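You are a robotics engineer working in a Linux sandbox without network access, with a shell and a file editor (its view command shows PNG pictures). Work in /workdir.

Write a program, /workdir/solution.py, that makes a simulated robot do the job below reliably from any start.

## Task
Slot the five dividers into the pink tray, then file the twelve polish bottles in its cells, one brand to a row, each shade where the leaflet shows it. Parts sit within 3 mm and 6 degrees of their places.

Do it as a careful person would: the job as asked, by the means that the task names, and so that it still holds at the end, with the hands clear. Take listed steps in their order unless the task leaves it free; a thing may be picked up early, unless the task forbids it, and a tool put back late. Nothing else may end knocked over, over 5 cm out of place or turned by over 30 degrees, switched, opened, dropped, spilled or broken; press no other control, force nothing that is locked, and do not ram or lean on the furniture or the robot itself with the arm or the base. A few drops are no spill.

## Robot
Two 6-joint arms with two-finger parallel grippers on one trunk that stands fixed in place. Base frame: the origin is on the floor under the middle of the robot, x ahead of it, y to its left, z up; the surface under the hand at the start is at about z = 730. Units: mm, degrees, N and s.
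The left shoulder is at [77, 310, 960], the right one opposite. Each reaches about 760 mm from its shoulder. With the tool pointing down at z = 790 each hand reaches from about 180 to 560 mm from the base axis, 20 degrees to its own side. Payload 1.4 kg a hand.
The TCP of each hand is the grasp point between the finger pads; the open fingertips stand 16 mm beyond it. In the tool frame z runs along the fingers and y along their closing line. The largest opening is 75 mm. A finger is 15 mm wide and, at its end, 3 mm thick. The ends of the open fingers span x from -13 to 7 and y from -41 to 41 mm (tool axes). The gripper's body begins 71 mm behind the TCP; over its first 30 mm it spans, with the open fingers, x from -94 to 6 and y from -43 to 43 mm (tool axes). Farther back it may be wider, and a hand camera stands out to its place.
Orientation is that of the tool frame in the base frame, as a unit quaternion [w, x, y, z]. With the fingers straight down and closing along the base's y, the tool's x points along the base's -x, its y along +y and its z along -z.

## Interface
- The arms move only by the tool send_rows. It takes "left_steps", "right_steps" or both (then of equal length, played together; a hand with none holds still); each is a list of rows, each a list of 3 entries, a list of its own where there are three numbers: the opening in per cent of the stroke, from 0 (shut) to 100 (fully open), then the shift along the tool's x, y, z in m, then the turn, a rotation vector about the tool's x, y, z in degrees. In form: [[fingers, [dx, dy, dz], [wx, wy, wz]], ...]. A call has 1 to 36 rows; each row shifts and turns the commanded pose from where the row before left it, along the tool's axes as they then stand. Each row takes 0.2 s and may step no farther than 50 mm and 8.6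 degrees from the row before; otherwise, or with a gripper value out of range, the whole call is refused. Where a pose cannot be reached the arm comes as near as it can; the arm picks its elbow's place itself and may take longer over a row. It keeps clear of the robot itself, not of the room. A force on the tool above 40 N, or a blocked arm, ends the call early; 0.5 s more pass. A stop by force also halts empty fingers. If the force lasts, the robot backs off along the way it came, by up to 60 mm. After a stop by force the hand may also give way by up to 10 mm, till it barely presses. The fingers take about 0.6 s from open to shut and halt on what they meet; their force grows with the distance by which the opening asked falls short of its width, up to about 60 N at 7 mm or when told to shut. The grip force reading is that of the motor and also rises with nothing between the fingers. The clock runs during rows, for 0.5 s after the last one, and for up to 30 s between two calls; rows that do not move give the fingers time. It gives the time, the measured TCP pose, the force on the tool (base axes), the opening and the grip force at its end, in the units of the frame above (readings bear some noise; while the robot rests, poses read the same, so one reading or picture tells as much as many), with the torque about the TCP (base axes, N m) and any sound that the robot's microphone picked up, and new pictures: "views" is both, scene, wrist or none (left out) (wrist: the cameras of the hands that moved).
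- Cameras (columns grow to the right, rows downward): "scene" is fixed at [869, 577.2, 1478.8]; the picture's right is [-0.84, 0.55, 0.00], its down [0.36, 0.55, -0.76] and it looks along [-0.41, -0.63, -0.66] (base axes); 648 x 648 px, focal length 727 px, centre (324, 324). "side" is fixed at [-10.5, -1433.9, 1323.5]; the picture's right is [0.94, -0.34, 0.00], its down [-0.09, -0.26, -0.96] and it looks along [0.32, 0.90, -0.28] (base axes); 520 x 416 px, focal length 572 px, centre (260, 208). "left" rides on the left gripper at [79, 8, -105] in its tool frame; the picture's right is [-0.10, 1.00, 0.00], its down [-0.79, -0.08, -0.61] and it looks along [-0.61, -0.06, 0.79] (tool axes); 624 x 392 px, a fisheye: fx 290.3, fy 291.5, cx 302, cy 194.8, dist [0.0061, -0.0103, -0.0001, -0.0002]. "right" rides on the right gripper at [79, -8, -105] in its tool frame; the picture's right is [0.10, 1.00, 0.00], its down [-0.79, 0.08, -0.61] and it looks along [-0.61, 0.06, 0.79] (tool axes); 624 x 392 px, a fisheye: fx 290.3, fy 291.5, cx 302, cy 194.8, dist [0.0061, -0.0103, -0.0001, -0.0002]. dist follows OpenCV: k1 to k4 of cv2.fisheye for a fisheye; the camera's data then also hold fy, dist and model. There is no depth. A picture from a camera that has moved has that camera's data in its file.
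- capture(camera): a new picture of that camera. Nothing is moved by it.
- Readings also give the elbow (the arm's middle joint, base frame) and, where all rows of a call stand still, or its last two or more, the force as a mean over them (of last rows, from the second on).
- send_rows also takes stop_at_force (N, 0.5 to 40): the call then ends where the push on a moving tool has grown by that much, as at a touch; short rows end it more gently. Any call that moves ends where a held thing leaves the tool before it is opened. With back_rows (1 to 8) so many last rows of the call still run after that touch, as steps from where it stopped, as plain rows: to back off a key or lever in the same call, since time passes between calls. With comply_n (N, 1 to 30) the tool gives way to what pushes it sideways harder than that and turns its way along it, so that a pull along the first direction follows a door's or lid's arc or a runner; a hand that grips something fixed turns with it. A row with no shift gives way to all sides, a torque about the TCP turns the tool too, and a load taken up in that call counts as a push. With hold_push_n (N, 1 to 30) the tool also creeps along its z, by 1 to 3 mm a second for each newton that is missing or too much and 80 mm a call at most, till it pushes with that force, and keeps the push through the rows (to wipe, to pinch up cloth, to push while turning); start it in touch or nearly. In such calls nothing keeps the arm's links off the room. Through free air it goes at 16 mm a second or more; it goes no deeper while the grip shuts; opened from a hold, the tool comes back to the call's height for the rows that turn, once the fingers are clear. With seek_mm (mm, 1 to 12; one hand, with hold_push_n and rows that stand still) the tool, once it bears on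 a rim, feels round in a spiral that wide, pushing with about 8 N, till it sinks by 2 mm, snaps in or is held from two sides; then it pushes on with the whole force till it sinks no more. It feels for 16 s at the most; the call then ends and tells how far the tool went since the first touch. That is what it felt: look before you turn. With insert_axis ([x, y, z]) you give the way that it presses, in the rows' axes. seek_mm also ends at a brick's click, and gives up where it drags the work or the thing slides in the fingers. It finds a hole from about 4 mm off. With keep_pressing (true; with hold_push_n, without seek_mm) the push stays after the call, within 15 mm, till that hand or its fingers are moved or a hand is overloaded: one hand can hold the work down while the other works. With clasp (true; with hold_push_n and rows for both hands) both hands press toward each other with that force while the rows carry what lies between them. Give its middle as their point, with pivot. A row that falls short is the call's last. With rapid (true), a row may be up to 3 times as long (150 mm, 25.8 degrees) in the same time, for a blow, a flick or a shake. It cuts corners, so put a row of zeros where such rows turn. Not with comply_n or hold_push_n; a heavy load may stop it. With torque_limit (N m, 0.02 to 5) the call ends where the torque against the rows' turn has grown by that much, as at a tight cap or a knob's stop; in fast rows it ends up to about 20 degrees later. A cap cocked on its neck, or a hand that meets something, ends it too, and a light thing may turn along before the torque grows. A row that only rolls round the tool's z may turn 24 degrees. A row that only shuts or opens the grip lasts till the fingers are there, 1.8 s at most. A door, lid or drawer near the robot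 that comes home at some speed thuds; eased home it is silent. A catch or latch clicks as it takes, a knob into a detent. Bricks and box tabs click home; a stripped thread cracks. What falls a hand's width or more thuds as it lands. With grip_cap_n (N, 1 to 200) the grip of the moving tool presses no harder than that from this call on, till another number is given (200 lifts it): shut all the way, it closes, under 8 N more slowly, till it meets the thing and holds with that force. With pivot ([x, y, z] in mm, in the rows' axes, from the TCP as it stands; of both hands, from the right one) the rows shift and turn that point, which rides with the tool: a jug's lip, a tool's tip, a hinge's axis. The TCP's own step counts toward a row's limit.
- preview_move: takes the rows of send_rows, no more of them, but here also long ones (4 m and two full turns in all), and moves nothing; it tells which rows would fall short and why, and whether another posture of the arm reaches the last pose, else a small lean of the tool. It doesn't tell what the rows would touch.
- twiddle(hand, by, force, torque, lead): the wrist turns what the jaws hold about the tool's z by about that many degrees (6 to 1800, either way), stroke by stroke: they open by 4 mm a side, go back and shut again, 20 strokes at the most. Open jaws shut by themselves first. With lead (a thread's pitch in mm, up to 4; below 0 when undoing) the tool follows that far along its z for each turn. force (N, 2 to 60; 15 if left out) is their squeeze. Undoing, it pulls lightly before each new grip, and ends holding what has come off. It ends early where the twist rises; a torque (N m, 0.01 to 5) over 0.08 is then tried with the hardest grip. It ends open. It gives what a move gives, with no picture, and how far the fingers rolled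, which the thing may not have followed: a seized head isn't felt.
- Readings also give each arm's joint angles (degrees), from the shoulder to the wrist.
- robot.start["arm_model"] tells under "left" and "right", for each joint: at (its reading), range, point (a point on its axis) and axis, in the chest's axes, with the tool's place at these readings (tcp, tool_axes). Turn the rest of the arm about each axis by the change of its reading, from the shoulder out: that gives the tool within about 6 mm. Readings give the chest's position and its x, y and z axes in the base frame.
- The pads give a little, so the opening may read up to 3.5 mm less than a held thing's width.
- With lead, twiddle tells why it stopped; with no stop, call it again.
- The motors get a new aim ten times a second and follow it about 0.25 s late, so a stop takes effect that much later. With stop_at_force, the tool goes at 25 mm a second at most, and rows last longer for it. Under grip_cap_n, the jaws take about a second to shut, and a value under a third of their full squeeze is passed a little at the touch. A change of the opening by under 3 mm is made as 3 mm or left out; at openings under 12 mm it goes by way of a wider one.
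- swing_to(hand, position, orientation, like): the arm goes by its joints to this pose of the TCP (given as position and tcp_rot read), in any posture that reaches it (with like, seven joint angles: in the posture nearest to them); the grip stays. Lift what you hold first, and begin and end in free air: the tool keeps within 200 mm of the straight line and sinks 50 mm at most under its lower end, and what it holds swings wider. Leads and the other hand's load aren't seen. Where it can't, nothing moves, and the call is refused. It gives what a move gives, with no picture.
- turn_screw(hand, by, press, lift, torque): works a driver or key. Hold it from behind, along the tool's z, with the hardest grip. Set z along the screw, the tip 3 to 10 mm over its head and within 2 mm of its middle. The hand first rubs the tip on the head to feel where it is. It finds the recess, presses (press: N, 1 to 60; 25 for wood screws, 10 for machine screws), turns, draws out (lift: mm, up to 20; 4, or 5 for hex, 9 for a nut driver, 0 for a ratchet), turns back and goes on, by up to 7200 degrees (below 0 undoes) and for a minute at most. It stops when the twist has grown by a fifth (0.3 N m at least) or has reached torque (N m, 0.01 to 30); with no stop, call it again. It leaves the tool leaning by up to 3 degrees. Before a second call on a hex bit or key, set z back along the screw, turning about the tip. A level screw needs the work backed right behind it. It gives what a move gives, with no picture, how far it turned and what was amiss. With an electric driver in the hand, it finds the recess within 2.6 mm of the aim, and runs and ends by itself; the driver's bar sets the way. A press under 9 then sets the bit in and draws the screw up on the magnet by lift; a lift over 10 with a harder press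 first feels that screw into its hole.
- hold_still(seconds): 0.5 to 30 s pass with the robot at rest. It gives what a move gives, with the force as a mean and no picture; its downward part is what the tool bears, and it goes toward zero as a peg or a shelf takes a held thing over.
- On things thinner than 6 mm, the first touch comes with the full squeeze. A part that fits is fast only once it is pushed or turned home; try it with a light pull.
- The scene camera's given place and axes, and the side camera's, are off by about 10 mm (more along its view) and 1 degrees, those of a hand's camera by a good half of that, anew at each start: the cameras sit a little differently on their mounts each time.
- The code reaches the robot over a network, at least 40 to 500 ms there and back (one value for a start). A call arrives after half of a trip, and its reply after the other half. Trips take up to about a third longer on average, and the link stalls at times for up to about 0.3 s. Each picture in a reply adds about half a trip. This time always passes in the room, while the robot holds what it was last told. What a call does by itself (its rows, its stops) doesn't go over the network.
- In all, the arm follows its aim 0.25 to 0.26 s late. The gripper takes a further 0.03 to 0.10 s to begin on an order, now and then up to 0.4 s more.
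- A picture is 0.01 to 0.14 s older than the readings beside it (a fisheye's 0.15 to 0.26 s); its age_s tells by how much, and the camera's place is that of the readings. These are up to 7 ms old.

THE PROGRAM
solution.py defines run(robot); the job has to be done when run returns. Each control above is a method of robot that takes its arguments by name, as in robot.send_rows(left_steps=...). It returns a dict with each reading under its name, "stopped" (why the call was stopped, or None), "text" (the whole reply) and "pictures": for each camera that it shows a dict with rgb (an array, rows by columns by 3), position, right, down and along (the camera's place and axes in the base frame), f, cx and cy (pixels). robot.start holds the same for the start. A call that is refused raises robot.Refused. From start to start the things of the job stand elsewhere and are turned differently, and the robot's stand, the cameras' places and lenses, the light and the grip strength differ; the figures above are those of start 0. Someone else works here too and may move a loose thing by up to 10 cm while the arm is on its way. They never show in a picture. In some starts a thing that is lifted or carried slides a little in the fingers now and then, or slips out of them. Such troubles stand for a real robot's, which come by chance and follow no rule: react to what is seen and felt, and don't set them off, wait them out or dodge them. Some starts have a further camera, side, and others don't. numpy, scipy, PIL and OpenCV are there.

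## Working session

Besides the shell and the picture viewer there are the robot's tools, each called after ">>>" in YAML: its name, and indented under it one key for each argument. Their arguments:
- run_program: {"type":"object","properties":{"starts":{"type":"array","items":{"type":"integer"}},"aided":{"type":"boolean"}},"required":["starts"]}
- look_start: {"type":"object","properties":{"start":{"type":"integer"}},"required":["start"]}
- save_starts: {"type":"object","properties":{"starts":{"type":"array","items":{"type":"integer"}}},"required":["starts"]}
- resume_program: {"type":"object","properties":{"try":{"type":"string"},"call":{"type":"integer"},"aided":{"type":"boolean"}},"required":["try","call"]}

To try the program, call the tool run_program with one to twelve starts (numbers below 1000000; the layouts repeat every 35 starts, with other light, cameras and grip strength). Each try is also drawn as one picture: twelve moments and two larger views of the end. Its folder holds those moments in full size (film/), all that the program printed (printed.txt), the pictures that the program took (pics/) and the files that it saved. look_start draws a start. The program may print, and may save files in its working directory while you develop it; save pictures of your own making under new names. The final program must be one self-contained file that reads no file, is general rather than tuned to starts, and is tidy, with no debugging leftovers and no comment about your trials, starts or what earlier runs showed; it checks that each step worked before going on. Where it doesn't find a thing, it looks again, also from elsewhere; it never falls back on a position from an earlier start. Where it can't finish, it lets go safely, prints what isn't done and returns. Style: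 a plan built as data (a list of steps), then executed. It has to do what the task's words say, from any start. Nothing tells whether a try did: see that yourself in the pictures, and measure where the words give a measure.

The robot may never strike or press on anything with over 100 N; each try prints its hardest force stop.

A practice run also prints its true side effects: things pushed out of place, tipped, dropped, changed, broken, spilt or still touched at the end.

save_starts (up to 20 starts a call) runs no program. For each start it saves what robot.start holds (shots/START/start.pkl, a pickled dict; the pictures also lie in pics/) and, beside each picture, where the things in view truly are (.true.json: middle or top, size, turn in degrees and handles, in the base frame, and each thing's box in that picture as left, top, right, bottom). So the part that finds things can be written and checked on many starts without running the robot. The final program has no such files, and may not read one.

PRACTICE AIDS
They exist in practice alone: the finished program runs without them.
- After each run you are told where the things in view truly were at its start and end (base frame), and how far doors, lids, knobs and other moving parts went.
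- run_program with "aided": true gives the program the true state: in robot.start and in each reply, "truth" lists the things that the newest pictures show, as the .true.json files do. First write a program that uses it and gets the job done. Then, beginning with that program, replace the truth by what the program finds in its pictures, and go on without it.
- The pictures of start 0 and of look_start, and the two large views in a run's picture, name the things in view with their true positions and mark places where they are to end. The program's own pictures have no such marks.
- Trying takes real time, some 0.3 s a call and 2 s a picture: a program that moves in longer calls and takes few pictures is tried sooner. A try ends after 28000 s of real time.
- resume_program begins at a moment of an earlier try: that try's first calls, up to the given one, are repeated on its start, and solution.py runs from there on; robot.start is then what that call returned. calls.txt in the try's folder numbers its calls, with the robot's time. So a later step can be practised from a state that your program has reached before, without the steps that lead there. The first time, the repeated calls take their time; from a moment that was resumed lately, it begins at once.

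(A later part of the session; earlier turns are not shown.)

```bash
cd /workdir && cat src/o_worker.py
```

```text
# ------------------------------------------------------------------ working

TOUR = (((-70, -70), 75, 290, 5), ((-60, -190), 10, 360, 5), ((20, -330), -35, 300, 10),
        ((190, -250), -10, 330, 15), ((140, -30), 45, 300, 15), ((270, -90), 0, 320, 30))
OTHER_TOUR = (((-150, -120), 30, 260, 0), ((-110, -300), -20, 260, 0), ((60, -400), -60, 260, 10), ((230, -300), -40, 260, 25),
              ((210, -130), 20, 240, 30), ((60, -20), 15, 240, 10))


class Lost(Mishap):
    """A thing is not where it was seen last."""


class Worker:
    """Looks at the table and moves things on it, one arm at a time."""

    def __init__(self, robot):
        self.robot, self.table = robot, Table(robot)
        self.arms = [Arm(robot, name) for name in SIDES]
        self.scene = self.busy = self.held = self.hold = None

    # ---- getting about

    def travel(self, arm, q, opening, solids, load=()):
        if self.busy not in (None, arm):
            self.park(solids)
        self.busy = arm
        stations = route(arm, q, max(opening, 0), solids, load)
        if stations is None:
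            raise Mishap(f'the {arm.name} arm has no free way')
        arm.swing(stations, opening)

    def park(self, solids):
        if self.busy:
            self.travel(self.busy, rest_joints(self.busy), self.busy.opening, solids)
            self.busy = None

    @contextmanager
    def carefully(self):
        """After a mishap, raise a hand that was stopped and set anew what its rows count from."""
        try:
            yield
        except Mishap as mishap:
            print('Trouble:', mishap)
            tripped(self,mishap) #DBG
            for arm in self.arms:
                if arm.adrift:
                    with suppress(Mishap):
                        arm.glide(raised(arm.pose, HOVER), pace=8)
                    with suppress(Mishap):
                        arm.jump(np.clip(arm.q, SAFE_LOW, SAFE_HIGH))

    # ---- looking

    def look(self, arm):
        self.table.ridges = self.scene.ridges(self.held)
        view = self.table.look(arm)
        self.remember([view])
        log('look',arm.name,'b%.2f t%.2f'%(view.match['board'].share,view.match['tray'].share),'trim',difference(arm.pose,arm.pose_at(arm.link)),'tray',difference(self.table.tray,self.table.board)[[0,1,5]]) #DBG
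        return view

    def remember(self, views):
        self.scene.follow_tray()
        for thing in self.scene.things:
            if thing.pose is not None and thing is not self.held:
                thing.views = closest(thing.views + [view for view in views if view.placed], thing.middle, 8)

    def tour(self, stops):
        """Views from high over the table, by both arms; a stop is a point on the board and how to look at it."""
        board, views = self.table.board, []
        unknown = [block([-900, -900, -100], [900, 900, 94]).placed(board), block([230, -900, 0], [900, 900, 300]).placed(board)]
        for arm in sorted(self.arms, key=lambda arm: arm is not self.busy):
            pictures = []
            for (x, y), azimuth, distance, tilt in stops:
                for q in vantages(arm, apply(board, np.array([x, y * arm.side, 20])), azimuth * arm.side, distance, tilt, unknown)[:1]:
                    with self.carefully():
                        self.travel(arm, q, STROKE, self.scene.solids() if self.scene else unknown)
                        pictures.append((self.table.capture(arm.name), arm.link))
            if pictures and not arm.errors.records:
                arm.mount = fit_mount([view for view, _ in pictures], arm.mount)
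            views += [self.table.place_by_hand(view, arm, q) for view, q in pictures]
        return [view for view in views if view.placed]

    def find_things(self, views):
        """Make sure of the loose things' places in fresh views, and search these for the things that are missing."""
        scene, table = self.scene, self.table
        scene.follow_tray()
        for thing in scene.things:
            if thing.pose is not None and not table.in_tray(thing.middle):
                if thing.shape.fit(thing.pose, closest(views, thing.middle), table)[1].share < 0.3:
                    thing.pose = None
        sought = [thing for thing in scene.things if thing.pose is None]
        dividers = [thing for thing in sought if isinstance(thing.shape, Divider)]
        known = [solid for thing in scene.dividers if thing.pose is not None for solid in thing.solids]
        poses = find_bottles([thing.name for thing in sought if thing not in dividers], views, table, scene.sheet)
        poses.update(zip([thing.name for thing in dividers], find_dividers(views, table, [thing.shape for thing in dividers], known)))
        for thing in sought:
            thing.pose, thing.views, thing.examined = poses.get(thing.name), [], False
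            log('found',thing.name,None if thing.pose is None else (thing.middle,thing.pose[:3,2])) #DBG
        self.remember(views)

    def search(self, thing):
        """Look all over the table for a thing, and again from elsewhere; tells whether it was found."""
        views = []
        for stops in (TOUR, OTHER_TOUR):
            views += self.tour(stops)
            self.find_things(views)
            if thing.pose is not None:
                return True
        return False

    def recognise(self, thing, views):
        """Fit a thing's pose to fresh views; raises Lost where they don't show it."""
        pose, match = thing.shape.fit(thing.pose, views, self.table)
        log('recognise',thing.name,difference(pose,thing.pose),'%.2f'%match.share,match.expected) #DBG
        if match.share < 0.25:
            thing.pose = None
            raise Lost(f'the {thing.name} is not where it was')
        thing.pose = pose

    def visit(self, arm, point, swing, distance, tilt):
        """A view of a point from a direction that is swung aside from the arm's own, or none where it can't be had."""
        solids = self.scene.solids()
        for q in vantages(arm, point, bearing(point - shoulder(arm.side)) + swing, distance, tilt, solids)[:1]:
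            self.travel(arm, q, STROKE, solids)
            yield self.look(arm)

    def nearest_arm(self, point):
        return min(self.arms, key=lambda arm: np.linalg.norm(point - shoulder(arm.side)) - 60 * (arm is self.busy))

    def examine(self, bottle):
        """Look at a bottle from several sides, to tell just how it lies or how its faces are turned."""
        arm = self.nearest_arm(bottle.middle)
        is_round = len(bottle.shape.turns) > 4
        if not (is_round and is_upright(bottle.pose)):
            self.recognise(bottle, [view for swing in (-50, 0, 50) for view in self.visit(arm, bottle.middle, swing, 170, 20)])
        if is_upright(bottle.pose) and not is_round:
            bottle.pose = bottle.shape.fit_faces(bottle.pose, bottle.views)
            log('faces',bottle.name,'%.1f'%bearing(bottle.pose[:3,0]),np.array([v.scale_at(bottle.middle) for v in bottle.views])) #DBG
        bottle.examined = True

    # ---- handling

    def grasps(self, move):
        return max(0.6, move.grip.width - 5) < move.arm.width < move.grip.width + 4

    def take(self, move):
        """Shut the fingers on a thing; tells whether it was where the move had been planned for."""
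        thing, arm, grip = move.thing, move.arm, move.grip
        planned = thing.pose @ grip.taking
        self.travel(arm, arm.joints_for(raised(planned, HOVER)), grip.opening, self.scene.solids())
        view = self.look(arm)
        if thing is not self.scene.tray:
            self.recognise(thing, [view])
        goal = thing.pose @ grip.taking
        if np.linalg.norm(difference(goal, planned)) > 8:
            return False
        arm.glide(raised(goal, HOVER / 2), goal, pace=6)
        miss = difference(inverse(goal) @ arm.pose, np.eye(4))
        self.hold = inverse(grip.holding @ nudged(np.eye(4), miss * [1, 0, 1, 0, 1, 0]))
        arm.set_fingers(0)
        log('take',thing.name,'miss',miss,'width %.1f/%.1f'%(arm.width,grip.width)) #DBG
        if not self.grasps(move):
            self.release(move)
            thing.examined = False
            raise Mishap(f'the fingers missed the {thing.name}')
        self.held, arm.load = thing, thing.shape.weight
        return True

    def release(self, move):
        self.held, move.arm.load = None, 0.0
        move.arm.set_fingers(move.grip.opening)
        move.arm.glide(raised(move.arm.pose, HOVER), pace=7)

    def watch(self, arm):
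        """Look at the held thing and at what lies below it."""
        view = self.look(arm)
        pose, match = self.held.shape.fit_held(view.tool @ self.hold, view)
        log('held',difference(inverse(view.tool)@pose@inverse(self.hold),np.eye(4)),'%.2f'%match.share,match.expected,'w %.1f'%arm.width) #DBG
        if match.share > 0.25:
            self.hold = inverse(view.tool) @ pose
        return view

    def way_to(self, move, place):
        """A function that gives the held thing's stages down to a place; those in the tray go along with it."""
        table, local = self.table, inverse(self.table.tray) @ place
        if table.in_tray(place[:3, 3]):
            return lambda: move.thing.shape.way_in(table.tray @ local, move.grip)
        return lambda: way_down(place)

    def miss(self, arm, stage):
        """How far the held thing's ends are from where a stage ends, along the axes of that pose."""
        ends = self.held.shape.ends
        return apply(inverse(stage.poses[-1]) @ arm.pose @ self.hold, ends) - ends

    def bring(self, move, way):
        """Carry the held thing over a place and let it down there, aiming anew from each picture."""
        thing, arm = move.thing, move.arm
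        load = [carried(self.hold, solid.balls()) for solid in thing.shape.solids]
        for _ in range(3):
            self.travel(arm, arm.joints_for(way()[0].poses[-1] @ inverse(self.hold)), 0, self.scene.solids(thing), load)
            self.watch(arm)
            log('over',self.miss(arm,way()[0]).ravel()) #DBG
            if np.all(np.abs(self.miss(arm, way()[0])) < way()[0].tolerance):
                break
        else:
            raise Mishap(f'the {thing.name} could not be brought over its place')
        drift = np.zeros(3)
        for attempt in range(5):
            for k in range(1, len(way())):
                arm.glide(*(way()[k].poses @ shift(-drift) @ inverse(self.hold)), pace=4)
                if way()[k].seen:
                    self.watch(arm)
                miss = self.miss(arm, way()[k])
                log('down',k,miss.ravel()) #DBG
                if np.linalg.norm(miss / way()[k].tolerance, axis=1).max() > 1 + 0.12 * attempt:
                    drift += way()[k].seen * np.clip(miss.mean(0) / 2, -1, 1) * [1, 1, 0]
                    break
            else:
                return
            arm.glide(raised(arm.pose, way()[0].poses[-1][2, 3] - (arm.pose @ self.hold)[2, 3]), pace=7)
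            if not way()[k].seen:
                self.watch(arm)
        raise Mishap(f'the {thing.name} would not go in')

    def draw_tray(self, move):
        if self.take(move):
            move.arm.glide(move.target @ inverse(self.hold), pace=3)
            pose = move.arm.pose @ self.hold
            self.table.tray = flat_pose(*pose[:2, 3], BOARD_TOP, bearing(pose[:3, 0]))
            self.scene.follow_tray(drawn=True)
            self.release(move)
            self.look(move.arm)

    def carry(self, move):
        """Take a thing to its target, or else back to where it was, and see how it came to rest."""
        thing, arm = move.thing, move.arm
        onward = self.way_to(move, move.target)
        if not self.take(move):
            return
        for way in (onward, onward, self.way_to(move, thing.pose)):
            with self.carefully():
                if (arm.pose @ self.hold)[2, 3] < thing.pose[2, 3] + HOVER / 2:
                    arm.glide(raised(arm.pose, HOVER), pace=7)
                self.bring(move, way)
                break
            if not self.grasps(move):
                self.held = thing.pose = None
                raise Lost(f'the {thing.name} slipped out of the fingers')
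        thing.pose, thing.views = arm.pose @ self.hold, []
        self.release(move)
        self.recognise(thing, [self.look(arm)])
        thing.examined = self.table.in_tray(thing.middle)

    # ---- the steps of the job; each tells whether it was seen to have worked

    def put_in_place(self, things):
        """Move things, and what is in their way, till they are seen to be in their places."""
        for thing in things:
            for _ in range(12):
                if self.scene.is_seated(thing) or thing.pose is None and not self.search(thing):
                    break
                with self.carefully():
                    if isinstance(thing.shape, Bottle) and not thing.examined:
                        self.examine(thing)
                    move = self.scene.next_move(thing)
                    if move is None:
                        break
                    log('MOVE',move.thing.name,move.arm.name,'%.1f'%move.cost,'grip',move.grip.holding[:3,3],move.grip.holding[:3,2],'to',move.target[:3,3],move.target[:3,2]) #DBG
                    (self.draw_tray if move.thing is self.scene.tray else self.carry)(move)
            log('SEATED' if self.scene.is_seated(thing) else 'FAILED',thing.name,thing.pose is not None and np.array(self.scene.misplacement(thing))) #DBG
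        return all(map(self.scene.is_seated, things))

    def check(self, things):
        """Look at the tray from several sides, and put right what isn't in its place."""
        for _ in range(3):
            views = []
            for arm, swing in itertools.product(sorted(self.arms, key=lambda arm: arm is not self.busy), (-25, 25)):
                with self.carefully():
                    views += self.visit(arm, self.table.tray[:3, 3] + 60 * Z, swing, 190, 0)
            for thing in things:
                if thing.pose is not None and self.table.in_tray(thing.middle):
                    with self.carefully():
                        self.recognise(thing, views)
            amiss = [thing for thing in things if not self.scene.is_seated(thing)]
            log('CHECK',[t.name for t in amiss],np.array([self.scene.misplacement(t) for t in things if t.pose is not None]).T) #DBG
            if not amiss or not self.put_in_place(amiss):
                return not amiss
        return True

    def survey(self):
        """Find the tray, the leaflet and the things; tells whether the leaflet could be read."""
        for arm in sorted(self.arms, key=lambda arm: -arm.side * arm.pose[1, 3]):
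            with self.carefully():
                arm.jump(rest_joints(arm))
        if not self.table.locate(View(self.robot.start['pictures']['scene'])):
            self.table.locate(self.table.capture('scene'))
        views = []
        for stops in (TOUR, OTHER_TOUR):
            views += self.tour(stops)
            sheet = LEAFLET.find(views, self.table.board)
            rows = sheet is not None and LEAFLET.read(views, sheet)
            if rows:
                self.scene = Scene(self.table, self.arms, sheet, rows)
                self.find_things(views)
                self.scene.note_feet()
                return True
        return False

    def withdraw(self):
        for _ in range(2):
            with self.carefully():
                self.park(self.scene.solids() if self.scene else [])


@dataclass
class Step:
    """One entry of the plan; the job can't go on after a vital step that failed."""
    action: object
    things: list
    vital: bool = False


def make_plan(dividers, bottles):
    return [*(Step(Worker.put_in_place, [divider], vital=True) for divider in dividers),
            Step(Worker.check, dividers, vital=True),
            *(Step(Worker.put_in_place, [bottle]) for bottle in bottles),
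            Step(Worker.check, bottles)]


def run(robot):
    robot = debug(robot) #DBG
    worker = Worker(robot)
    if worker.survey():
        scene = worker.scene
        for step in make_plan(scene.dividers, scene.bottles):
            if not step.action(worker, step.things) and step.vital:
                break
        left = [thing.name for thing in scene.things if not scene.is_seated(thing)]
        print('Not in place: ' + ', '.join(left) if left else 'All dividers and bottles are in their places.')
    else:
        print('Nothing is done: the leaflet could not be read.')
    worker.withdraw()
    finish(worker) #DBG
```

```bash
cd /workdir && cat src/a_geometry.py src/b_view.py src/c_board.py
```

```text
import itertools
from contextlib import contextmanager, suppress
from dataclasses import dataclass, field

import cv2
import numpy as np
from scipy.linalg import block_diag
from scipy.spatial.transform import Rotation

# ---------------------------------------------------------------- geometry

X, Y, Z = np.eye(3)


def unit(v):
    v = np.asarray(v, float)
    return v / np.maximum(np.linalg.norm(v, axis=-1, keepdims=True), 1e-12)


def wrap(angle, period=360.0):
    return (angle + period / 2) % period - period / 2


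def heading(angle):
    """Level unit vector(s) at an angle in degrees from the x axis."""
    a = np.radians(angle)
    return np.stack([np.cos(a), np.sin(a), np.zeros_like(a)], -1)


def bearing(v):
    return np.degrees(np.arctan2(v[..., 1], v[..., 0]))


def turn(axis, angle):
    """4x4 rotation(s) by degrees about coordinate axis 0, 1 or 2."""
    a = np.radians(np.asarray(angle, float))
    i, j = (axis + 1) % 3, (axis + 2) % 3
    T = np.zeros(a.shape + (4, 4))
    T[..., axis, axis] = T[..., 3, 3] = 1
    T[..., i, i] = T[..., j, j] = np.cos(a)
    T[..., j, i] = np.sin(a)
    T[..., i, j] = -np.sin(a)
    return T


def shift(v):
    v = np.asarray(v, float)
    T = np.broadcast_to(np.eye(4), v.shape[:-1] + (4, 4)).copy()
    T[..., :3, 3] = v
    return T


def inverse(T):
    out = np.zeros_like(T)
    out[..., :3, :3] = np.swapaxes(T[..., :3, :3], -1, -2)
    out[..., :3, 3] = -np.einsum('...ji,...j->...i', T[..., :3, :3], T[..., :3, 3])
    out[..., 3, 3] = 1
    return out


def apply(T, points):
    """Points (m, 3) carried by one pose or by a stack of poses."""
    if T.ndim == 2:
        return points @ T[:3, :3].T + T[:3, 3]
    return points @ np.swapaxes(T[..., :3, :3], -1, -2) + T[..., None, :3, 3]


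def cross_matrix(v):
    return np.cross(np.eye(3), np.asarray(v, float)[..., None, :])


def nudged(T, step):
    """T shifted (mm) and turned about its own origin (degrees), in the outer frame's axes."""
    step = np.asarray(step, float)
    angle = np.radians(np.linalg.norm(step[..., 3:], axis=-1))[..., None, None]
    K = cross_matrix(unit(step[..., 3:]))
    out = shift(T[..., :3, 3] + step[..., :3])
    out[..., :3, :3] = (np.eye(3) + np.sin(angle) * K + (1 - np.cos(angle)) * K @ K) @ T[..., :3, :3]
    return out


def lever(offset):
    """Matrix that tells a step of a rigid body as the step of its point at this offset."""
    L = np.broadcast_to(np.eye(6), offset.shape[:-1] + (6, 6)).copy()
    L[..., :3, 3:] = -np.radians(cross_matrix(offset))
    return L


def difference(A, B):
    """The step for which nudged(B, step) is A."""
    R = A[:3, :3] @ B[:3, :3].T
    v = np.array([R[2, 1] - R[1, 2], R[0, 2] - R[2, 0], R[1, 0] - R[0, 1]]) / 2
    angle = np.arctan2(np.linalg.norm(v), (np.trace(R) - 1) / 2)
    w = unit(v) * angle if angle < 3 else cv2.Rodrigues(R)[0].ravel()
    return np.r_[A[:3, 3] - B[:3, 3], np.degrees(w)]


def frame(origin, x, y, z):
    T = shift(origin)
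    u, _, vt = np.linalg.svd(np.stack([x, y, z], 1))
    T[:3, :3] = u @ vt
    return T


def flat_pose(x, y, z, yaw):
    return shift([x, y, z]) @ turn(2, yaw)


def raised(T, height):
    return shift(height * Z) @ T


def grid(*axes):
    return np.stack(np.meshgrid(*axes, indexing='ij'), -1).reshape(-1, len(axes)).astype(float)


# -------------------------------------------------------------- kinematics

SIDES = {'left': -1, 'right': 1}
JOINT_LOW = np.array([-148.0, -88, 2, -88, 2, -118])
JOINT_HIGH = np.array([173.0, 118, 175, 88, 178, 118])
UPPER_ARM, FOREARM, WRIST_LINK = 264.0, np.array([245.0, 0, 60]), 74.0
WRIST_TO_TOOL = shift([-44.0, 0, -166.3]) @ turn(1, 180)
STRAIGHT_ELBOW = np.degrees(np.arctan2(FOREARM[2], FOREARM[0]))


def shoulder(side):
    return np.array([60.0, -300.0 * side, 960.0])


def links(side, q):
    """Frames after each of the six joints and of the tool, for joint angles q (..., 6)."""
    q = np.moveaxis(np.asarray(q, float), -1, 0)
    moves = [shift(shoulder(side)) @ turn(2, side * q[0]),
             shift(20 * X) @ turn(1, q[1]),
             shift(UPPER_ARM * Z) @ turn(1, q[2] - 90),
             shift(FOREARM) @ turn(1, q[3] - 90),
             shift(-WRIST_LINK * Z) @ turn(0, -side * (q[4] - 90)),
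             turn(2, -side * q[5]),
             WRIST_TO_TOOL]
    return list(itertools.accumulate(moves, np.matmul))


def forward(side, q):
    return links(side, q)[-1]


def jacobian(side, q):
    """The tool's step for one degree of each joint, (..., 6, 6)."""
    *frames, tool = links(side, q)
    axes = [sign * T[..., :3, axis] for T, axis, sign in zip(frames, (2, 1, 1, 1, 0, 2), (side, 1, 1, 1, -side, -side))]
    return np.stack([np.concatenate([np.radians(np.cross(axis, tool[..., :3, 3] - T[..., :3, 3])), axis], -1)
                     for T, axis in zip(frames, axes)], -1)


def backward(side, T):
    """Elbow-up joint angles for tool pose(s) T; the elbow is straight where the arm is too short."""
    W = T @ inverse(WRIST_TO_TOOL)
    reach = W[..., :3, 3] - shoulder(side)
    swing = bearing(reach)
    R = turn(2, -swing) @ W
    pitch = np.degrees(np.arctan2(R[..., 0, 2], R[..., 2, 2]))
    lean = -np.degrees(np.arcsin(np.clip(R[..., 1, 2], -1, 1)))
    roll = bearing((turn(0, -lean) @ turn(1, -pitch) @ R)[..., :3, 0])
    r = np.hypot(reach[..., 0], reach[..., 1]) - 20 + WRIST_LINK * np.sin(np.radians(pitch))
    z = reach[..., 2] + WRIST_LINK * np.cos(np.radians(pitch))
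    fore = np.linalg.norm(FOREARM)
    cosine = (r * r + z * z - UPPER_ARM ** 2 - fore ** 2) / (2 * UPPER_ARM * fore)
    bend = np.arccos(np.clip(cosine, -1, 1))
    lift = np.degrees(np.arctan2(r, z) - np.arctan2(fore * np.sin(bend), UPPER_ARM + fore * np.cos(bend)))
    elbow = np.degrees(bend) + STRAIGHT_ELBOW
    return np.stack([side * swing, lift, elbow, pitch + 180 - lift - elbow, 90 - side * lean, -side * roll], -1)


def hand_pose(point, azimuth, tilt=0.0, roll=0.0):
    """Tool pose with the camera behind the fingers as seen along the azimuth.

    The fingers lean forward by tilt; roll then turns the tool about them."""
    return shift(point) @ turn(2, azimuth) @ turn(1, -np.asarray(tilt, float)) @ turn(2, roll) @ turn(1, 180)
# ------------------------------------------------------------------ views

CAMERA_AXES = ('right', 'down', 'along')


class View:
    """One picture with its lens and its camera's pose."""

    def __init__(self, picture):
        self.rgb = np.ascontiguousarray(picture['rgb'])
        self.pose = frame(picture['position'], *(picture[k] for k in CAMERA_AXES))
        self.focal = np.array([picture['f'], picture.get('fy', picture['f'])])
        self.centre = np.array([picture['cx'], picture['cy']])
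        self.dist = picture['dist'] if picture.get('model') == 'fisheye' else None
        self.gain = np.ones(3, np.float32)
        self.clear = np.zeros(self.rgb.shape[:2], np.uint8)
        self.clear[2:-2, 2:-2] = 1
        if self.dist is not None:
            rows, columns = np.ogrid[:self.rgb.shape[0], :self.rgb.shape[1]]
            self.clear[np.hypot(columns - self.centre[0], rows - self.centre[1]) > 1.05 * self.focal[0]] = 0

    @property
    def eye(self):
        return self.pose[:3, 3]

    def project(self, points, pose=None):
        pose = self.pose if pose is None else pose
        d = (points - pose[:3, 3]) @ pose[:3, :3]
        if self.dist is None:
            scale = 1 / np.maximum(d[..., 2], 1e-3)
        else:
            r = np.maximum(np.hypot(d[..., 0], d[..., 1]), 1e-9)
            angle = np.minimum(np.arctan2(r, d[..., 2]), 1.6)
            a2, k = angle * angle, self.dist
            scale = angle * (1 + a2 * (k[0] + a2 * (k[1] + a2 * (k[2] + a2 * k[3])))) / r
        return self.centre + self.focal * d[..., :2] * scale[..., None]

    def lookup(self, image, pixels, mode=cv2.INTER_LINEAR):
        """Values of an image of this view's size at pixels (..., 2); zero outside it."""
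        flat = pixels.reshape(-1, 2).astype(np.float32)
        count = len(flat)
        padded = np.zeros((max(1, -(-count // 1024)) * 1024, 2), np.float32)
        padded[:count] = flat
        values = cv2.remap(image, padded.reshape(-1, 1024, 2), None, mode)
        return values.reshape((-1,) + image.shape[2:])[:count].reshape(pixels.shape[:-1] + image.shape[2:])

    def colours(self, pixels):
        return self.lookup(self.rgb, pixels).astype(np.float32) * self.gain

    def shows(self, pixels):
        return self.lookup(self.clear, pixels, cv2.INTER_NEAREST) > 0

    def scale_at(self, point):
        """Pixels per millimetre at a point."""
        return self.focal[0] / np.linalg.norm(point - self.eye, axis=-1)


@dataclass
class Outline:
    """Points on a model's edges, the edges' directions, and the side on which the model lies."""
    points: np.ndarray
    along: np.ndarray
    inward: np.ndarray
    kinds: np.ndarray

    @staticmethod
    def line(a, b, inward, kind, spacing=4.0, trim=2.0):
        a, b = np.asarray(a, float), np.asarray(b, float)
        length = np.linalg.norm(b - a)
        at = np.linspace(trim, length - trim, max(2, int(length / spacing)))[:, None]
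        along = np.tile((b - a) / length, (len(at), 1))
        return Outline(a + at * along, along, np.tile(np.asarray(inward, float), (len(at), 1)), np.full(len(at), kind))

    @staticmethod
    def join(parts):
        return Outline(*(np.concatenate([getattr(p, k) for p in parts]) for k in ('points', 'along', 'inward', 'kinds')))

    def placed(self, T):
        return Outline(apply(T, self.points), self.along @ T[:3, :3].T, self.inward @ T[:3, :3].T, self.kinds)

    def only(self, keep):
        return Outline(self.points[keep], self.along[keep], self.inward[keep], self.kinds[keep])


class Profiles:
    """Colours on short lines across an outline, at half-pixel steps from outside to inside."""
    PAD = 8

    def __init__(self, view, outline, reach):
        self.pixels = view.project(outline.points)
        tangent = unit(view.project(outline.points + 0.1 * outline.along) - self.pixels)
        self.normals = np.stack([-tangent[:, 1], tangent[:, 0]], 1)
        inward = view.project(outline.points + 0.1 * outline.inward) - self.pixels
        self.normals *= np.where((inward * self.normals).sum(1) < 0, -1, 1)[:, None]
        steps = int(np.ceil(2 * reach)) + self.PAD
        offsets = np.arange(-steps, steps + 1) / 2
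        self.lines = self.pixels[:, None] + offsets[None, :, None] * self.normals[:, None]
        self.colours = view.colours(self.lines)
        self.offsets = offsets[self.PAD:-self.PAD]
        shown = view.shows(self.lines)
        self.shown = self.at(shown, -4) & self.at(shown, 4)

    def at(self, values, half_pixels):
        """Values along the lines, taken that much farther inside than each candidate offset."""
        return values[:, self.PAD + half_pixels:values.shape[1] - self.PAD + half_pixels]

    def rise(self, values, half_pixels=2):
        return self.at(values, half_pixels) - self.at(values, -half_pixels)

    def white_ridge(self, widths):
        """How plainly a white band, on each line so many pixels wide, has its middle at each offset."""
        white, widths = self.colours.min(-1), np.clip(np.round(0.9 * widths), 2, 6).astype(int)
        score = np.zeros((len(white), len(self.offsets)))
        for half in np.unique(widths):
            rising = self.at(white, 2 - half) - self.at(white, -2 - half)
            falling = self.at(white, half - 2) - self.at(white, half + 2)
            score[widths == half] = np.sqrt(np.maximum(rising, 0) * np.maximum(falling, 0))[widths == half]
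        return score * self.at(white > 0.75 * self.colours.max(-1), 0)

    def best(self, score, least):
        """Which lines hold an edge, and the pixel at which each has it."""
        score = score * self.shown
        peak = score.argmax(1)
        top = score.max(1, keepdims=True)
        near = np.abs(np.arange(score.shape[1]) - peak[:, None]) <= 5
        weight = np.maximum(score - 0.6 * top, 0) * near
        offset = (weight * self.offsets).sum(1) / np.maximum(weight.sum(1), 1e-9)
        found = (top[:, 0] > least) & (peak > 0) & (peak < score.shape[1] - 1)
        return found, self.pixels + offset[:, None] * self.normals


def solve(residuals, x, prior, softness, noise=1.0, rounds=4):
    """Robust Gauss-Newton fit of x, which a prior (an information matrix) draws toward zero.

    Returns x, its information matrix and the residuals that are left."""
    x = np.array(x, float)
    for _ in range(rounds):
        r = residuals(x)
        J = np.stack([(residuals(x + step) - r) / 0.01 for step in 0.01 * np.eye(len(x))], 1)
        weight = 1 / (1 + (r / softness) ** 2) / noise ** 2
        information = J.T @ (J * weight[:, None]) + prior
        x -= np.linalg.solve(information, J.T @ (weight * r) + prior @ x)
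    return x, information, residuals(x)


def loose(*deviations):
    """Information matrix of independent values with these standard deviations."""
    return np.diag(1 / np.square(np.hstack(deviations).astype(float)))
# ---------------------------------------------------------- board and tray

MAT_TOP, BOARD_TOP = 730.0, 736.0
BOARD_HALF = np.array([160.0, 290.0])
TRAY_HALF, TRAY_HEIGHT, TRAY_WALL, TRAY_FLOOR = np.array([62.9, 83.4]), 29.0, 2.5, 4.0
LABEL_HALF, DIVIDER_THICKNESS = 44.0, 2.0
CORNERS = np.array([[-1, -1], [1, -1], [1, 1], [-1, 1]])
FACES = np.array([[0, -1, 0], [1, 0, 0], [0, 1, 0], [-1, 0, 0]])


@dataclass
class Match:
    """How many of a model's edge points were found in a picture, of how many that are in view."""
    found: int
    expected: int

    @property
    def share(self):
        return self.found / (self.expected + 10)


def tints(colours):
    """Logarithms of red and of blue over green."""
    log = np.log(colours.astype(np.float32) + 6)
    return log[..., 0] - log[..., 1], log[..., 2] - log[..., 1]


def is_pink(colours):
    red, blue = tints(colours)
    return (red > 0.5) & (blue > 0.12) & (red > blue)


def is_wood(colours):
    red, blue = tints(colours)
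    return (red > -0.02) & (red < 0.42) & (blue < -0.08) & (blue > -0.75) & (colours[..., 0] > 70)


def is_mat(colours):
    red, blue = tints(colours)
    return (red < -0.12) & (red > -0.6) & (np.abs(blue) < 0.2) & (colours[..., 1] > 45)


def corner(half, k, z):
    return np.r_[CORNERS[k % 4] * half, z]


def facing(half, eye):
    return [FACES[k] @ (eye - corner(half, k, 0)) > 0 for k in range(4)]


def board_outline(board, eye):
    faces = facing(BOARD_HALF, apply(inverse(board), eye))
    heights = [(MAT_TOP - BOARD_TOP) / 2 if seen else 0 for seen in faces]
    return Outline.join([Outline.line(corner(BOARD_HALF, k, z), corner(BOARD_HALF, k + 1, z), -FACES[k], 'board', 6)
                         for k, z in enumerate(heights)]).placed(board)


def tray_outline(tray, eye):
    """The tray's edges that can be seen from the eye, in the tray's frame; its label would mislead and is left out."""
    faces = facing(TRAY_HALF, apply(inverse(tray), eye))
    lines = []
    for k, out in enumerate(FACES):
        outer = (TRAY_HALF, 0, Z, 'tray') if faces[k] else (TRAY_HALF, TRAY_HEIGHT, -out, 'tray')
        lines += [Outline.line(corner(half, k, z), corner(half, k + 1, z), inward, kind, 3, 4)
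                  for half, z, inward, kind in (outer, (TRAY_HALF - TRAY_WALL, TRAY_HEIGHT, out, 'rim'))]
        if faces[k] != faces[k - 1]:
            inward = -FACES[k - 1] if faces[k] else -out
            lines.append(Outline.line(corner(TRAY_HALF, k, 0), corner(TRAY_HALF, k, TRAY_HEIGHT), inward, 'tray', 3, 3))
    outline = Outline.join(lines)
    return outline.only(np.linalg.norm(outline.points + TRAY_HALF[0] * X, axis=1) * np.where(outline.points[:, 2] > 1, 9, 1) > LABEL_HALF)


def match_board_edges(view, outline, reach):
    """For board and tray edges: which are found in the picture, at which pixels, and their normals."""
    lines = Profiles(view, outline, reach)
    c = lines.colours
    pink, wood, mat = is_pink(c), is_wood(c), is_mat(c)
    scores = {'board': lines.rise(c[..., 0] - 0.76 * c[..., 1]) * lines.at(wood, 5) * lines.at(mat, -5),
              'tray': lines.rise(0.4 * c[..., 0] - c[..., 1]) * lines.at(pink, 5) * lines.at(wood | mat, -5),
              'rim': lines.rise(c[..., 0]) * lines.at(pink, 0) * lines.at(pink, -4) * (reach < 4),
              'ridge': lines.white_ridge(DIVIDER_THICKNESS * view.scale_at(outline.points)) * lines.at(~wood, -8) * lines.at(~wood, 8)}
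    score = sum(s * (outline.kinds == kind)[:, None] for kind, s in scores.items())
    found, pixels = lines.best(score, 10)
    return found, pixels[found], lines.normals[found]


def slid(pose, step):
    """A pose moved over the table by x, y and yaw."""
    return nudged(pose, np.r_[step[:2], 0, 0, 0, step[2]])


def fit_view(view, board, tray, ridges, prior, reaches):
    """Fit the camera's pose and the tray's place to the edges of board and tray, and to the ridges of its dividers.

    Returns their nine changes, the information on these, and for board and tray how many
    edge points match and how many are in view."""
    guess, x = view.pose, np.zeros(9)
    for reach in reaches:
        view.pose, placed = nudged(guess, x[:6]), slid(tray, x[6:])
        fixed, moving = board_outline(board, view.eye), Outline.join([tray_outline(placed, view.eye), *ridges])
        outline = Outline.join([fixed, moving.placed(placed)])
        found, pixels, normals = match_board_edges(view, outline, reach)
        fixed, moving = fixed.points[found[:len(fixed.points)]], moving.points[found[len(fixed.points):]]

        def residuals(x):
            points = np.vstack([fixed, apply(slid(tray, x[6:]), moving)])
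            return ((view.project(points, nudged(guess, x[:6])) - pixels) * normals).sum(1)

        x, information, left = solve(residuals, x, prior, max(0.4, reach / 6), noise=max(0.7, reach / 4), rounds=3)
    shown = view.shows(view.project(outline.points))
    view.pose = guess
    matching = outline.kinds[found][np.abs(left) < 1]
    return x, information - prior, {kind: Match((matching == kind).sum(), (outline.kinds[shown] == kind).sum())
                                    for kind in ('board', 'tray', 'ridge')}
```

```bash
cd /workdir && cat src/d_hand.py src/e_arm.py src/f_table.py
```

```text
# -------------------------------------------------------------------- hand

STROKE = 75.0
FINGER_OUTER = np.array([[6, 2.75, 16], [6.4, 7.3, -11.4], [7.6, 13.3, -29], [7.8, 19.7, -45]])
FINGER_INNER = np.array([[-5.5, 0, 16], [-25.1, 0.4, -7], [-45.8, 1.9, -30]])


def on_finger(points, finger, width):
    """Points given from a finger's pad outward, in the tool frame."""
    return np.asarray(points, float) * [1, finger, 1] + finger * width / 2 * Y


def finger_outline(width):
    lines = []
    for finger in (-1, 1):
        for edge, inward in ((FINGER_OUTER, -finger * Y), (FINGER_INNER, finger * Y)):
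            points = on_finger(edge, finger, width)
            lines += [Outline.line(a, b, inward, 'finger', 2, 1.5) for a, b in zip(points, points[1:])]
        lines.append(Outline.line(*on_finger([[6, 0, 16], FINGER_OUTER[0]], finger, width), -Z, 'finger', 1, 1.3))
    return Outline.join(lines)


def fit_mount(views, nominal):
    """The camera's pose in the tool frame, from the edges of the open fingers in its pictures."""
    outline, x = finger_outline(STROKE), np.zeros(6)
    for reach in (24, 16, 10, 6, 3, 2):
        matches = []
        for view in views:
            view.pose = nominal @ nudged(np.eye(4), x)
            lines = Profiles(view, outline, reach)
            light = lines.colours.max(-1)
            found, pixels = lines.best(-lines.rise(light) * (lines.at(light, 6) < 80) * (lines.at(light, -6) > 90), 25)
            matches.append((view, outline.points[found], pixels[found], lines.normals[found]))

        def residuals(x):
            mount = nominal @ nudged(np.eye(4), x)
            return np.concatenate([((view.project(points, mount) - pixels) * normals).sum(1)
                                   for view, points, pixels, normals in matches])

        x = solve(residuals, x, loose(4, 4, 8, 0.4, 0.4, 0.4), max(0.4, reach / 6))[0]
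    return nominal @ nudged(np.eye(4), x)


def hide_hand(view, tool, width):
    """Mark the part of a wrist picture that the fingers and the gripper's body cover."""
    pieces = [grid([-94, 10], np.linspace(-46, 46, 5), [-52, -100])]
    for finger in (-1, 1):
        tip = [[6, 0, 16], [-6, 0, 16], [6, 3, 16], [6.5, 7.5, -11], [6.5, 0, -11], [-29, 0, -11]]
        root = tip[3:] + [[8, 20, -45], [8, 25, -56], [8, 25, -72], [-30, 25, -72], [8, 0, -72], [-90, 0, -55]]
        pieces += [on_finger(tip, finger, width), on_finger(root, finger, width)]
    covered = np.zeros_like(view.clear)
    for piece in pieces:
        cv2.fillConvexPoly(covered, cv2.convexHull(view.project(apply(tool, piece)).round().astype(np.int32)), 1)
    view.clear[cv2.dilate(covered, np.ones((3, 3), np.uint8)) > 0] = 0


def finger_balls():
    """Balls (x, y, z, radius) that fill a finger, from its pad outward."""
    balls = []
    for z in (14, 8, 1, -7, -16, -26, -37, -48):
        radius = max(2.0, np.interp(-z, -FINGER_OUTER[:, 2], FINGER_OUTER[:, 1]) / 2)
        front, back = 6.5 - radius, np.interp(-z, [-16, 30, 55], [-6, -50, -94]) + 1.4 * radius
        balls += [[x, radius, z, radius] for x in np.linspace(front, back, int((front - back) / max(8, 2 * radius)) + 2)]
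    return np.array(balls + [[x, 12, -62, 13] for x in (-5, -25)])


FINGER_BALLS = finger_balls()
BODY_BALLS = np.array([[x, y, -70, 16] for x in np.linspace(-80, -6, 5) for y in (-29, -10, 10, 29)]
                      + [[-44, 0, z, 31] for z in (-100, -130)]
                      + [[x, 0, -118, 11] for x in (0, 20, 40, 60)], float)
LINK_BALLS = {2: np.array([[x, 0, 60, 38] for x in np.linspace(45, 245, 5)]),
              4: np.array([[x, 0, 0, 35] for x in (0, 32, 64)], float)}


def carried(T, balls):
    """Balls (..., m, 4) moved by a stack of poses."""
    centres = apply(T, balls[..., :3])
    return np.concatenate([centres, np.broadcast_to(balls[..., 3:], centres.shape[:-1] + (1,))], -1)


def hand_balls(side, width):
    """Balls that fill the hand, in the tool frame, for one opening or for each of several."""
    shut = np.vstack([FINGER_BALLS, FINGER_BALLS * [1, -1, 1, 1], BODY_BALLS, [[85, -9 * side, -113, 20]]])
    finger = np.repeat([1, -1, 0], [len(FINGER_BALLS), len(FINGER_BALLS), len(BODY_BALLS) + 1])
    return shut + np.multiply.outer(width, np.outer(finger, [0, 0.5, 0, 0]))
# --------------------------------------------------------------------- arm

LAG_RISING, LAG_FALLING = np.array([[0.2, 0.4, 0.37, 0.48, 0.4, 0.3], [0.22, 0.8, 0.6, 0.54, 0.42, 0.3]])
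LAG_BY_REACH, SAG_BY_LOAD = np.array([[0, 0.058, 0, 0, 0, 0], [0, 0.013, 0.02, 0.3, 0.22, 0]])
GEAR_PLAY = np.array([0.14, 0.04, 0.0, 0.04, 0.09, 0.04])


class Mishap(Exception):
    """A step did not go as it should; the things that it concerned have to be looked at again."""


class Errors:
    """Gaussian-process model of how far the hand truly is from where its motors say."""
    SPREAD = np.r_[25, 25, 8, 0.5, 0.5, [2.0] * 6, [1.0] * 3]
    LOCAL = ((35.0, 1.0, 0.12), (8.0, 0.7, 0.07))
    MEMORY = 70

    def __init__(self, side):
        self.side = side
        self.records, self.usual = [], np.zeros(3)
        self.joints, self.weights, self.precision = np.zeros((0, 6)), np.zeros(0), np.zeros((0, 0))

    def features(self, q):
        tool = forward(self.side, q)
        stand = lever(tool[..., :3, 3] - shoulder(self.side))[..., :5]
        hand = np.concatenate([tool[..., :3, :3], 0 * tool[..., :3, :3]], -2)
        return np.concatenate([stand, jacobian(self.side, q), hand], -1) * self.SPREAD

    def covariance(self, a, b):
        Fa, Fb = (self.features(q).reshape(-1, len(self.SPREAD)) for q in (a, b))
        apart = np.square(a[:, None] - b).sum(-1)
        return Fa @ Fb.T + sum(np.kron(np.exp(-apart / (2 * span ** 2)), np.diag(np.repeat([mm, degrees], 3) ** 2))
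                               for span, mm, degrees in self.LOCAL)

    def learn(self, q, offset, doubt):
        self.records.append((q, offset, doubt))
        if len(self.records) > self.MEMORY:
            del self.records[self.MEMORY // 4]
        joints, offsets, doubts = zip(*self.records)
        self.joints, self.usual = np.array(joints), np.median(offsets, 0)[:3]
        self.precision = np.linalg.inv(self.covariance(self.joints, self.joints) + block_diag(*doubts))
        self.weights = self.precision @ np.concatenate(offsets)

    def offset(self, q):
        rows, weights = q.reshape(-1, 6), self.weights.reshape(-1, 6)
        out = self.features(rows) @ np.einsum('nij,ni->j', self.features(self.joints), weights)
        apart = np.square(rows[:, None] - self.joints).sum(-1)
        for span, mm, degrees in self.LOCAL:
            out += np.exp(-apart / (2 * span ** 2)) @ weights * np.repeat([mm, degrees], 3) ** 2
        return out.reshape(q.shape)

    def doubt(self, q):
        shared = self.covariance(q[None], self.joints)
        return self.covariance(q[None], q[None]) - shared @ self.precision @ shared.T


class Arm:
    """One arm: its readings, what it was last told, and where its hand truly is."""

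    def __init__(self, robot, name):
        self.robot, self.name, self.side = robot, name, SIDES[name]
        self.errors = Errors(self.side)
        self.link, self.trim = np.zeros(6), np.eye(4)
        self.read(robot.start)
        self.told = forward(self.side, self.q)
        self.opening, self.load, self.adrift, self.gains = STROKE, 0.0, False, []
        self.mount = inverse(forward(self.side, self.q)) @ View(robot.start['pictures'][name]).pose

    def read(self, reply):
        q = np.array(reply[f'{self.name}_joint angles'], float)[[0, 1, 3, 4, 5, 6]]
        miss = np.array(reply[f'{self.name}_position']) - forward(self.side, q)[:3, 3]
        J = jacobian(self.side, q)[:3]
        self.q = q + J.T @ np.linalg.solve(J @ J.T + 8 * np.eye(3), miss)
        self.link = np.clip(self.link, self.q - GEAR_PLAY, self.q + GEAR_PLAY)
        self.width = reply[f'{self.name}_width']

    def pose_at(self, q):
        return nudged(forward(self.side, q), self.errors.offset(q))

    @property
    def pose(self):
        """Where the hand is, by the model of its errors and by what its camera saw last."""
        return self.trim @ self.pose_at(self.link)

    def joints_for(self, T, rounds=2):
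        q = backward(self.side, shift(-self.errors.usual) @ T)
        for _ in range(rounds):
            q = backward(self.side, nudged(T, -self.errors.offset(q)))
        return q

    def order(self, control, **arguments):
        """Call one of the robot's controls; raises Mishap where the arm was refused, was stopped or fell short."""
        try:
            reply = control(**arguments)
            self.read(reply)
            trouble = reply['stopped'] or 'out of reach' in reply['text'] and 'out of reach'
        except self.robot.Refused as refusal:
            trouble = str(refusal)
        if trouble:
            self.told, self.adrift = forward(self.side, self.q), True
            raise Mishap(f'the {self.name} arm stopped short: {trouble}')

    def jump(self, q):
        """Let the robot go to these joint angles by itself, which also sets anew what its rows count from."""
        pose = forward(self.side, q)
        self.order(self.robot.swing_to, hand=self.name, position=pose[:3, 3].tolist(), like=np.insert(q, 2, 0).tolist(),
                   orientation=np.roll(Rotation.from_matrix(pose[:3, :3]).as_quat(), 1).tolist())
        self.told, self.trim, self.adrift = pose, np.eye(4), False

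    def send(self, commands, opening=None):
        """Play joint commands, one to a row."""
        self.opening = self.opening if opening is None else float(np.clip(opening, 0, STROKE))
        rows = []
        for pose in forward(self.side, np.array(commands)):
            whole = difference(pose, self.told)
            for parts in range(int(max(np.linalg.norm(whole[:3]) / 49, np.linalg.norm(whole[3:]) / 8.5)) + 1, 0, -1):
                along, about = (difference(pose, self.told) / parts).reshape(2, 3) @ self.told[:3, :3]
                along, about = along.round(1), about.round(2)
                rows.append([100 * self.opening / STROKE, (along / 1000).tolist(), about.tolist()])
                self.told = self.told @ nudged(np.eye(4), np.r_[along, about])
        for first in range(0, len(rows), 36):
            self.order(self.robot.send_rows, **{f'{self.name}_steps': rows[first:first + 36]})

    def follow(self, path, opening=None):
        """Pass along a path of joint angles, leading each moving joint by what friction and load hold back."""
        path = np.array(path)
        direct = np.clip(path, np.minimum(self.link, path[-1]), np.maximum(self.link, path[-1]))
        path = np.where(np.abs(direct - path).max(0) < 0.4, direct, path)
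        still = np.abs(path - self.link).max(0) < 0.05
        link, way, commands = self.link, np.zeros(6), []
        for q, leverage in zip(path, jacobian(self.side, path)[:, 2]):
            moving = np.abs(q - link) > 0.02
            way, link = np.where(moving, np.sign(q - link), way), np.where(moving, q, link)
            lag = np.where(way > 0, LAG_RISING, LAG_FALLING) + GEAR_PLAY + LAG_BY_REACH * np.abs(leverage)
            commands.append(np.where(still, self.q, q + way * lag) + self.load * SAG_BY_LOAD * leverage)
        self.send(commands + commands[-1:], opening)

    def glide(self, *goals, pace):
        """Take the hand straight through poses nearby, by so many millimetres a row."""
        path = [self.pose]
        for goal in goals:
            step = difference(goal, path[-1])
            rows = int(max(np.linalg.norm(step[:3]), 3 * np.linalg.norm(step[3:])) / pace) + 1
            path += list(nudged(path[-1], np.arange(1, rows + 1)[:, None] / rows * step))
        self.follow(self.joints_for(inverse(self.trim) @ np.array(path[1:]), 3))

    def swing(self, stations, opening=None):
        """Go by the joints through these angles, slowing at each."""
        path, self.trim = [self.link], np.eye(4)
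        for q in stations:
            step = difference(forward(self.side, q), forward(self.side, path[-1]))
            rows = max(np.linalg.norm(step[:3]) / 45, np.linalg.norm(step[3:]) / 8, np.abs(q - path[-1]).max() / 12)
            path += list(path[-1] + eased(int(1.5 * rows) + 3)[:, None] * (q - path[-1]))
        self.follow(path, opening)

    def set_fingers(self, opening):
        self.send([self.q] * 4, opening)


def eased(rows):
    t = np.arange(1, rows + 1) / rows
    return t * t * (3 - 2 * t)
# ------------------------------------------------------ looking at the table

TABLE_MIDDLE = shift([450, 0, BOARD_TOP])
WOOD_COLOUR, MAT_COLOUR = np.array([200.0, 174, 132]), np.array([100.0, 132, 128])


def find_rectangle(view, votes, around, span, half):
    """Pose of the rectangle, near a pose and at its height, whose pixels have more votes than its surroundings."""
    cell, band = 4.0, 20.0
    steps = np.arange(-span, span + 1, cell)
    points = grid(steps, steps, [0])
    sizes = [tuple(2 * np.round((half[::-1] + margin) / cell).astype(int) + 1) for margin in (0, band)]
    inner, outer = (np.prod(size) for size in sizes)
    votes = np.float32(votes * view.clear)
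    best = (-np.inf, around)
    for yaw in np.arange(-30, 31, 3):
        plane = around @ turn(2, yaw)
        flat = view.lookup(votes, view.project(apply(plane, points))).reshape(len(steps), -1)
        within, widened = (cv2.boxFilter(flat, -1, size, normalize=False, borderType=cv2.BORDER_CONSTANT) for size in sizes)
        score = (within / inner - (widened - within) / (outer - inner)).ravel()
        if score.max() > best[0]:
            best = (score.max(), plane @ shift(points[score.argmax()]))
    return best[1]


def box_distance(points, pose, half):
    """Signed distance from a box, or in the plane from a rectangle where half has two entries."""
    over = np.abs((points - pose[:3, 3]) @ pose[:3, :len(half)]) - half
    return np.linalg.norm(np.maximum(over, 0), axis=-1) + np.minimum(over.max(-1), 0)


class Table:
    """Where the board and the tray are. Every picture is placed by their edges."""
    TRAY_DOUBT = loose(3, 3, 1.5)

    def __init__(self, robot):
        self.robot = robot
        self.board = self.tray = None
        self.ridges = []

    def capture(self, camera):
        return View(self.robot.capture(camera=camera)['pictures'][camera])

    def footing(self, points):
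        """Height of what lies under points: the tray's floor, the board or the mat."""
        return (np.where(box_distance(points, self.board, BOARD_HALF) < 0, BOARD_TOP, MAT_TOP)
                + TRAY_FLOOR * self.in_tray(points))

    def in_tray(self, points):
        return box_distance(points, self.tray, TRAY_HALF) < 0

    def locate(self, view):
        """Search a picture for the board and the tray; tells whether the board was found."""
        red = tints(view.rgb)[0]
        self.board = find_rectangle(view, np.clip(red - np.median(red), -0.25, 0.15), TABLE_MIDDLE, 600, BOARD_HALF)
        self.tray = self.board
        self.balance(view, [])
        self.board = self.find_board(view)
        self.tray = self.find_tray(view)
        self.place(view, view.pose, np.diag([20.0, 20, 10, 2, 2, 2]) ** 2, self.tray)
        return view.match['board'].share > 0.6

    def find_board(self, view):
        colours = view.rgb * view.gain
        return find_rectangle(view, 1.0 * is_wood(colours) - is_mat(colours), self.board, 440, BOARD_HALF)

    def find_tray(self, view):
        rise = shift(TRAY_HEIGHT / 2 * Z)
        return find_rectangle(view, is_pink(view.rgb * view.gain), self.board @ rise, 320, TRAY_HALF + 3) @ inverse(rise)

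    def balance(self, view, earlier):
        """Set a picture's gains so that board and mat have their usual colours, keeping near its camera's earlier gains."""
        points = apply(self.board, grid(np.arange(-190, 191, 10), np.arange(-320, 321, 10), [0]))
        outside = box_distance(points, self.board, BOARD_HALF)
        pixels = view.project(points)
        usable = view.shows(pixels) & (box_distance(points, self.tray, TRAY_HALF) > 30)
        colours = view.lookup(view.rgb, pixels)
        red = tints(colours)[0]
        wood = usable & (outside < -10)
        if wood.sum() >= 20:
            mat = usable & (outside > 10) & (red < np.median(red[wood]) - 0.25)
            gains, weights = [], []
            for part, usual in ((wood, WOOD_COLOUR), (mat, MAT_COLOUR)):
                if part.sum() >= 20:
                    middle = np.median(colours[part], 0)
                    gains.append(np.log(usual / (middle + 1)))
                    weights.append(min(part.sum(), 200) * np.where(middle < 240, 1, 0.1))
            earlier.append(np.average(gains, 0, weights))
        if earlier:
            usual = np.median(earlier[:16], 0)
            view.gain = np.float32(np.exp(usual + np.clip(np.mean(earlier[-1] - usual), -0.08, 0.08)))

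    def place(self, view, guess, doubt, tray=None):
        """Set a view's pose, starting from a guess, and the tray's where the view shows it well."""
        tray, tray_doubt = (self.tray, self.TRAY_DOUBT) if tray is None else (tray, self.TRAY_DOUBT / 9)
        spread = np.sqrt(np.diag(doubt))
        widest = np.clip(4 * spread[:3].max() + 15 * spread[3:].max(), 16, 40)
        view.pose = guess
        x, gained, view.match = fit_view(view, self.board, tray, self.ridges, block_diag(np.linalg.inv(doubt), tray_doubt),
                                         np.r_[np.geomspace(widest, 2, 7), 2])
        view.pose = nudged(guess, x[:6])
        shared = gained[:6, 6:]
        view.information = gained[:6, :6] - shared @ np.linalg.solve(gained[6:, 6:] + tray_doubt, shared.T)
        view.has_tray = any(view.match[kind].found > 40 and view.match[kind].share > 0.45 for kind in ('tray', 'ridge'))
        if view.has_tray:
            self.tray = slid(tray, x[6:])
        view.tray = self.tray

    def place_by_hand(self, view, arm, q):
        """Place a picture that an arm took at these joint angles, and teach the arm where its hand was."""
        tool = arm.pose_at(q)
        guess = view.pose = tool @ arm.mount
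        hide_hand(view, tool, arm.width)
        self.balance(view, arm.gains)
        to_eye = lever(view.eye - tool[:3, 3])
        doubt = to_eye @ (4 * arm.errors.doubt(q) + np.diag([1, 1, 1, 0.2, 0.2, 0.2]) ** 2) @ to_eye.T
        if not arm.errors.records:
            guess = self.board @ inverse(self.find_board(view)) @ guess
            doubt = np.diag([20.0, 20, 15, 3, 3, 3]) ** 2
        self.place(view, guess, doubt)
        self.balance(view, arm.gains)
        if not view.has_tray and view.match['board'].share > 0.4:
            self.place(view, guess, doubt, self.find_tray(view))
        view.tool = view.pose @ inverse(arm.mount)
        view.placed = view.match['board'].share > (0.2 if view.has_tray else 0.45)
        if view.placed:
            noise = np.linalg.inv(to_eye.T @ view.information @ to_eye + 1e-4 * np.eye(6))
            arm.errors.learn(q, difference(view.tool, forward(arm.side, q)), 2 * noise + np.diag([0.25] * 3 + [0.05] * 3) ** 2)
        return view

    def look(self, arm):
        view = self.place_by_hand(self.capture(arm.name), arm, arm.link)
        arm.trim = view.tool @ inverse(arm.pose_at(arm.link))
        return view
```

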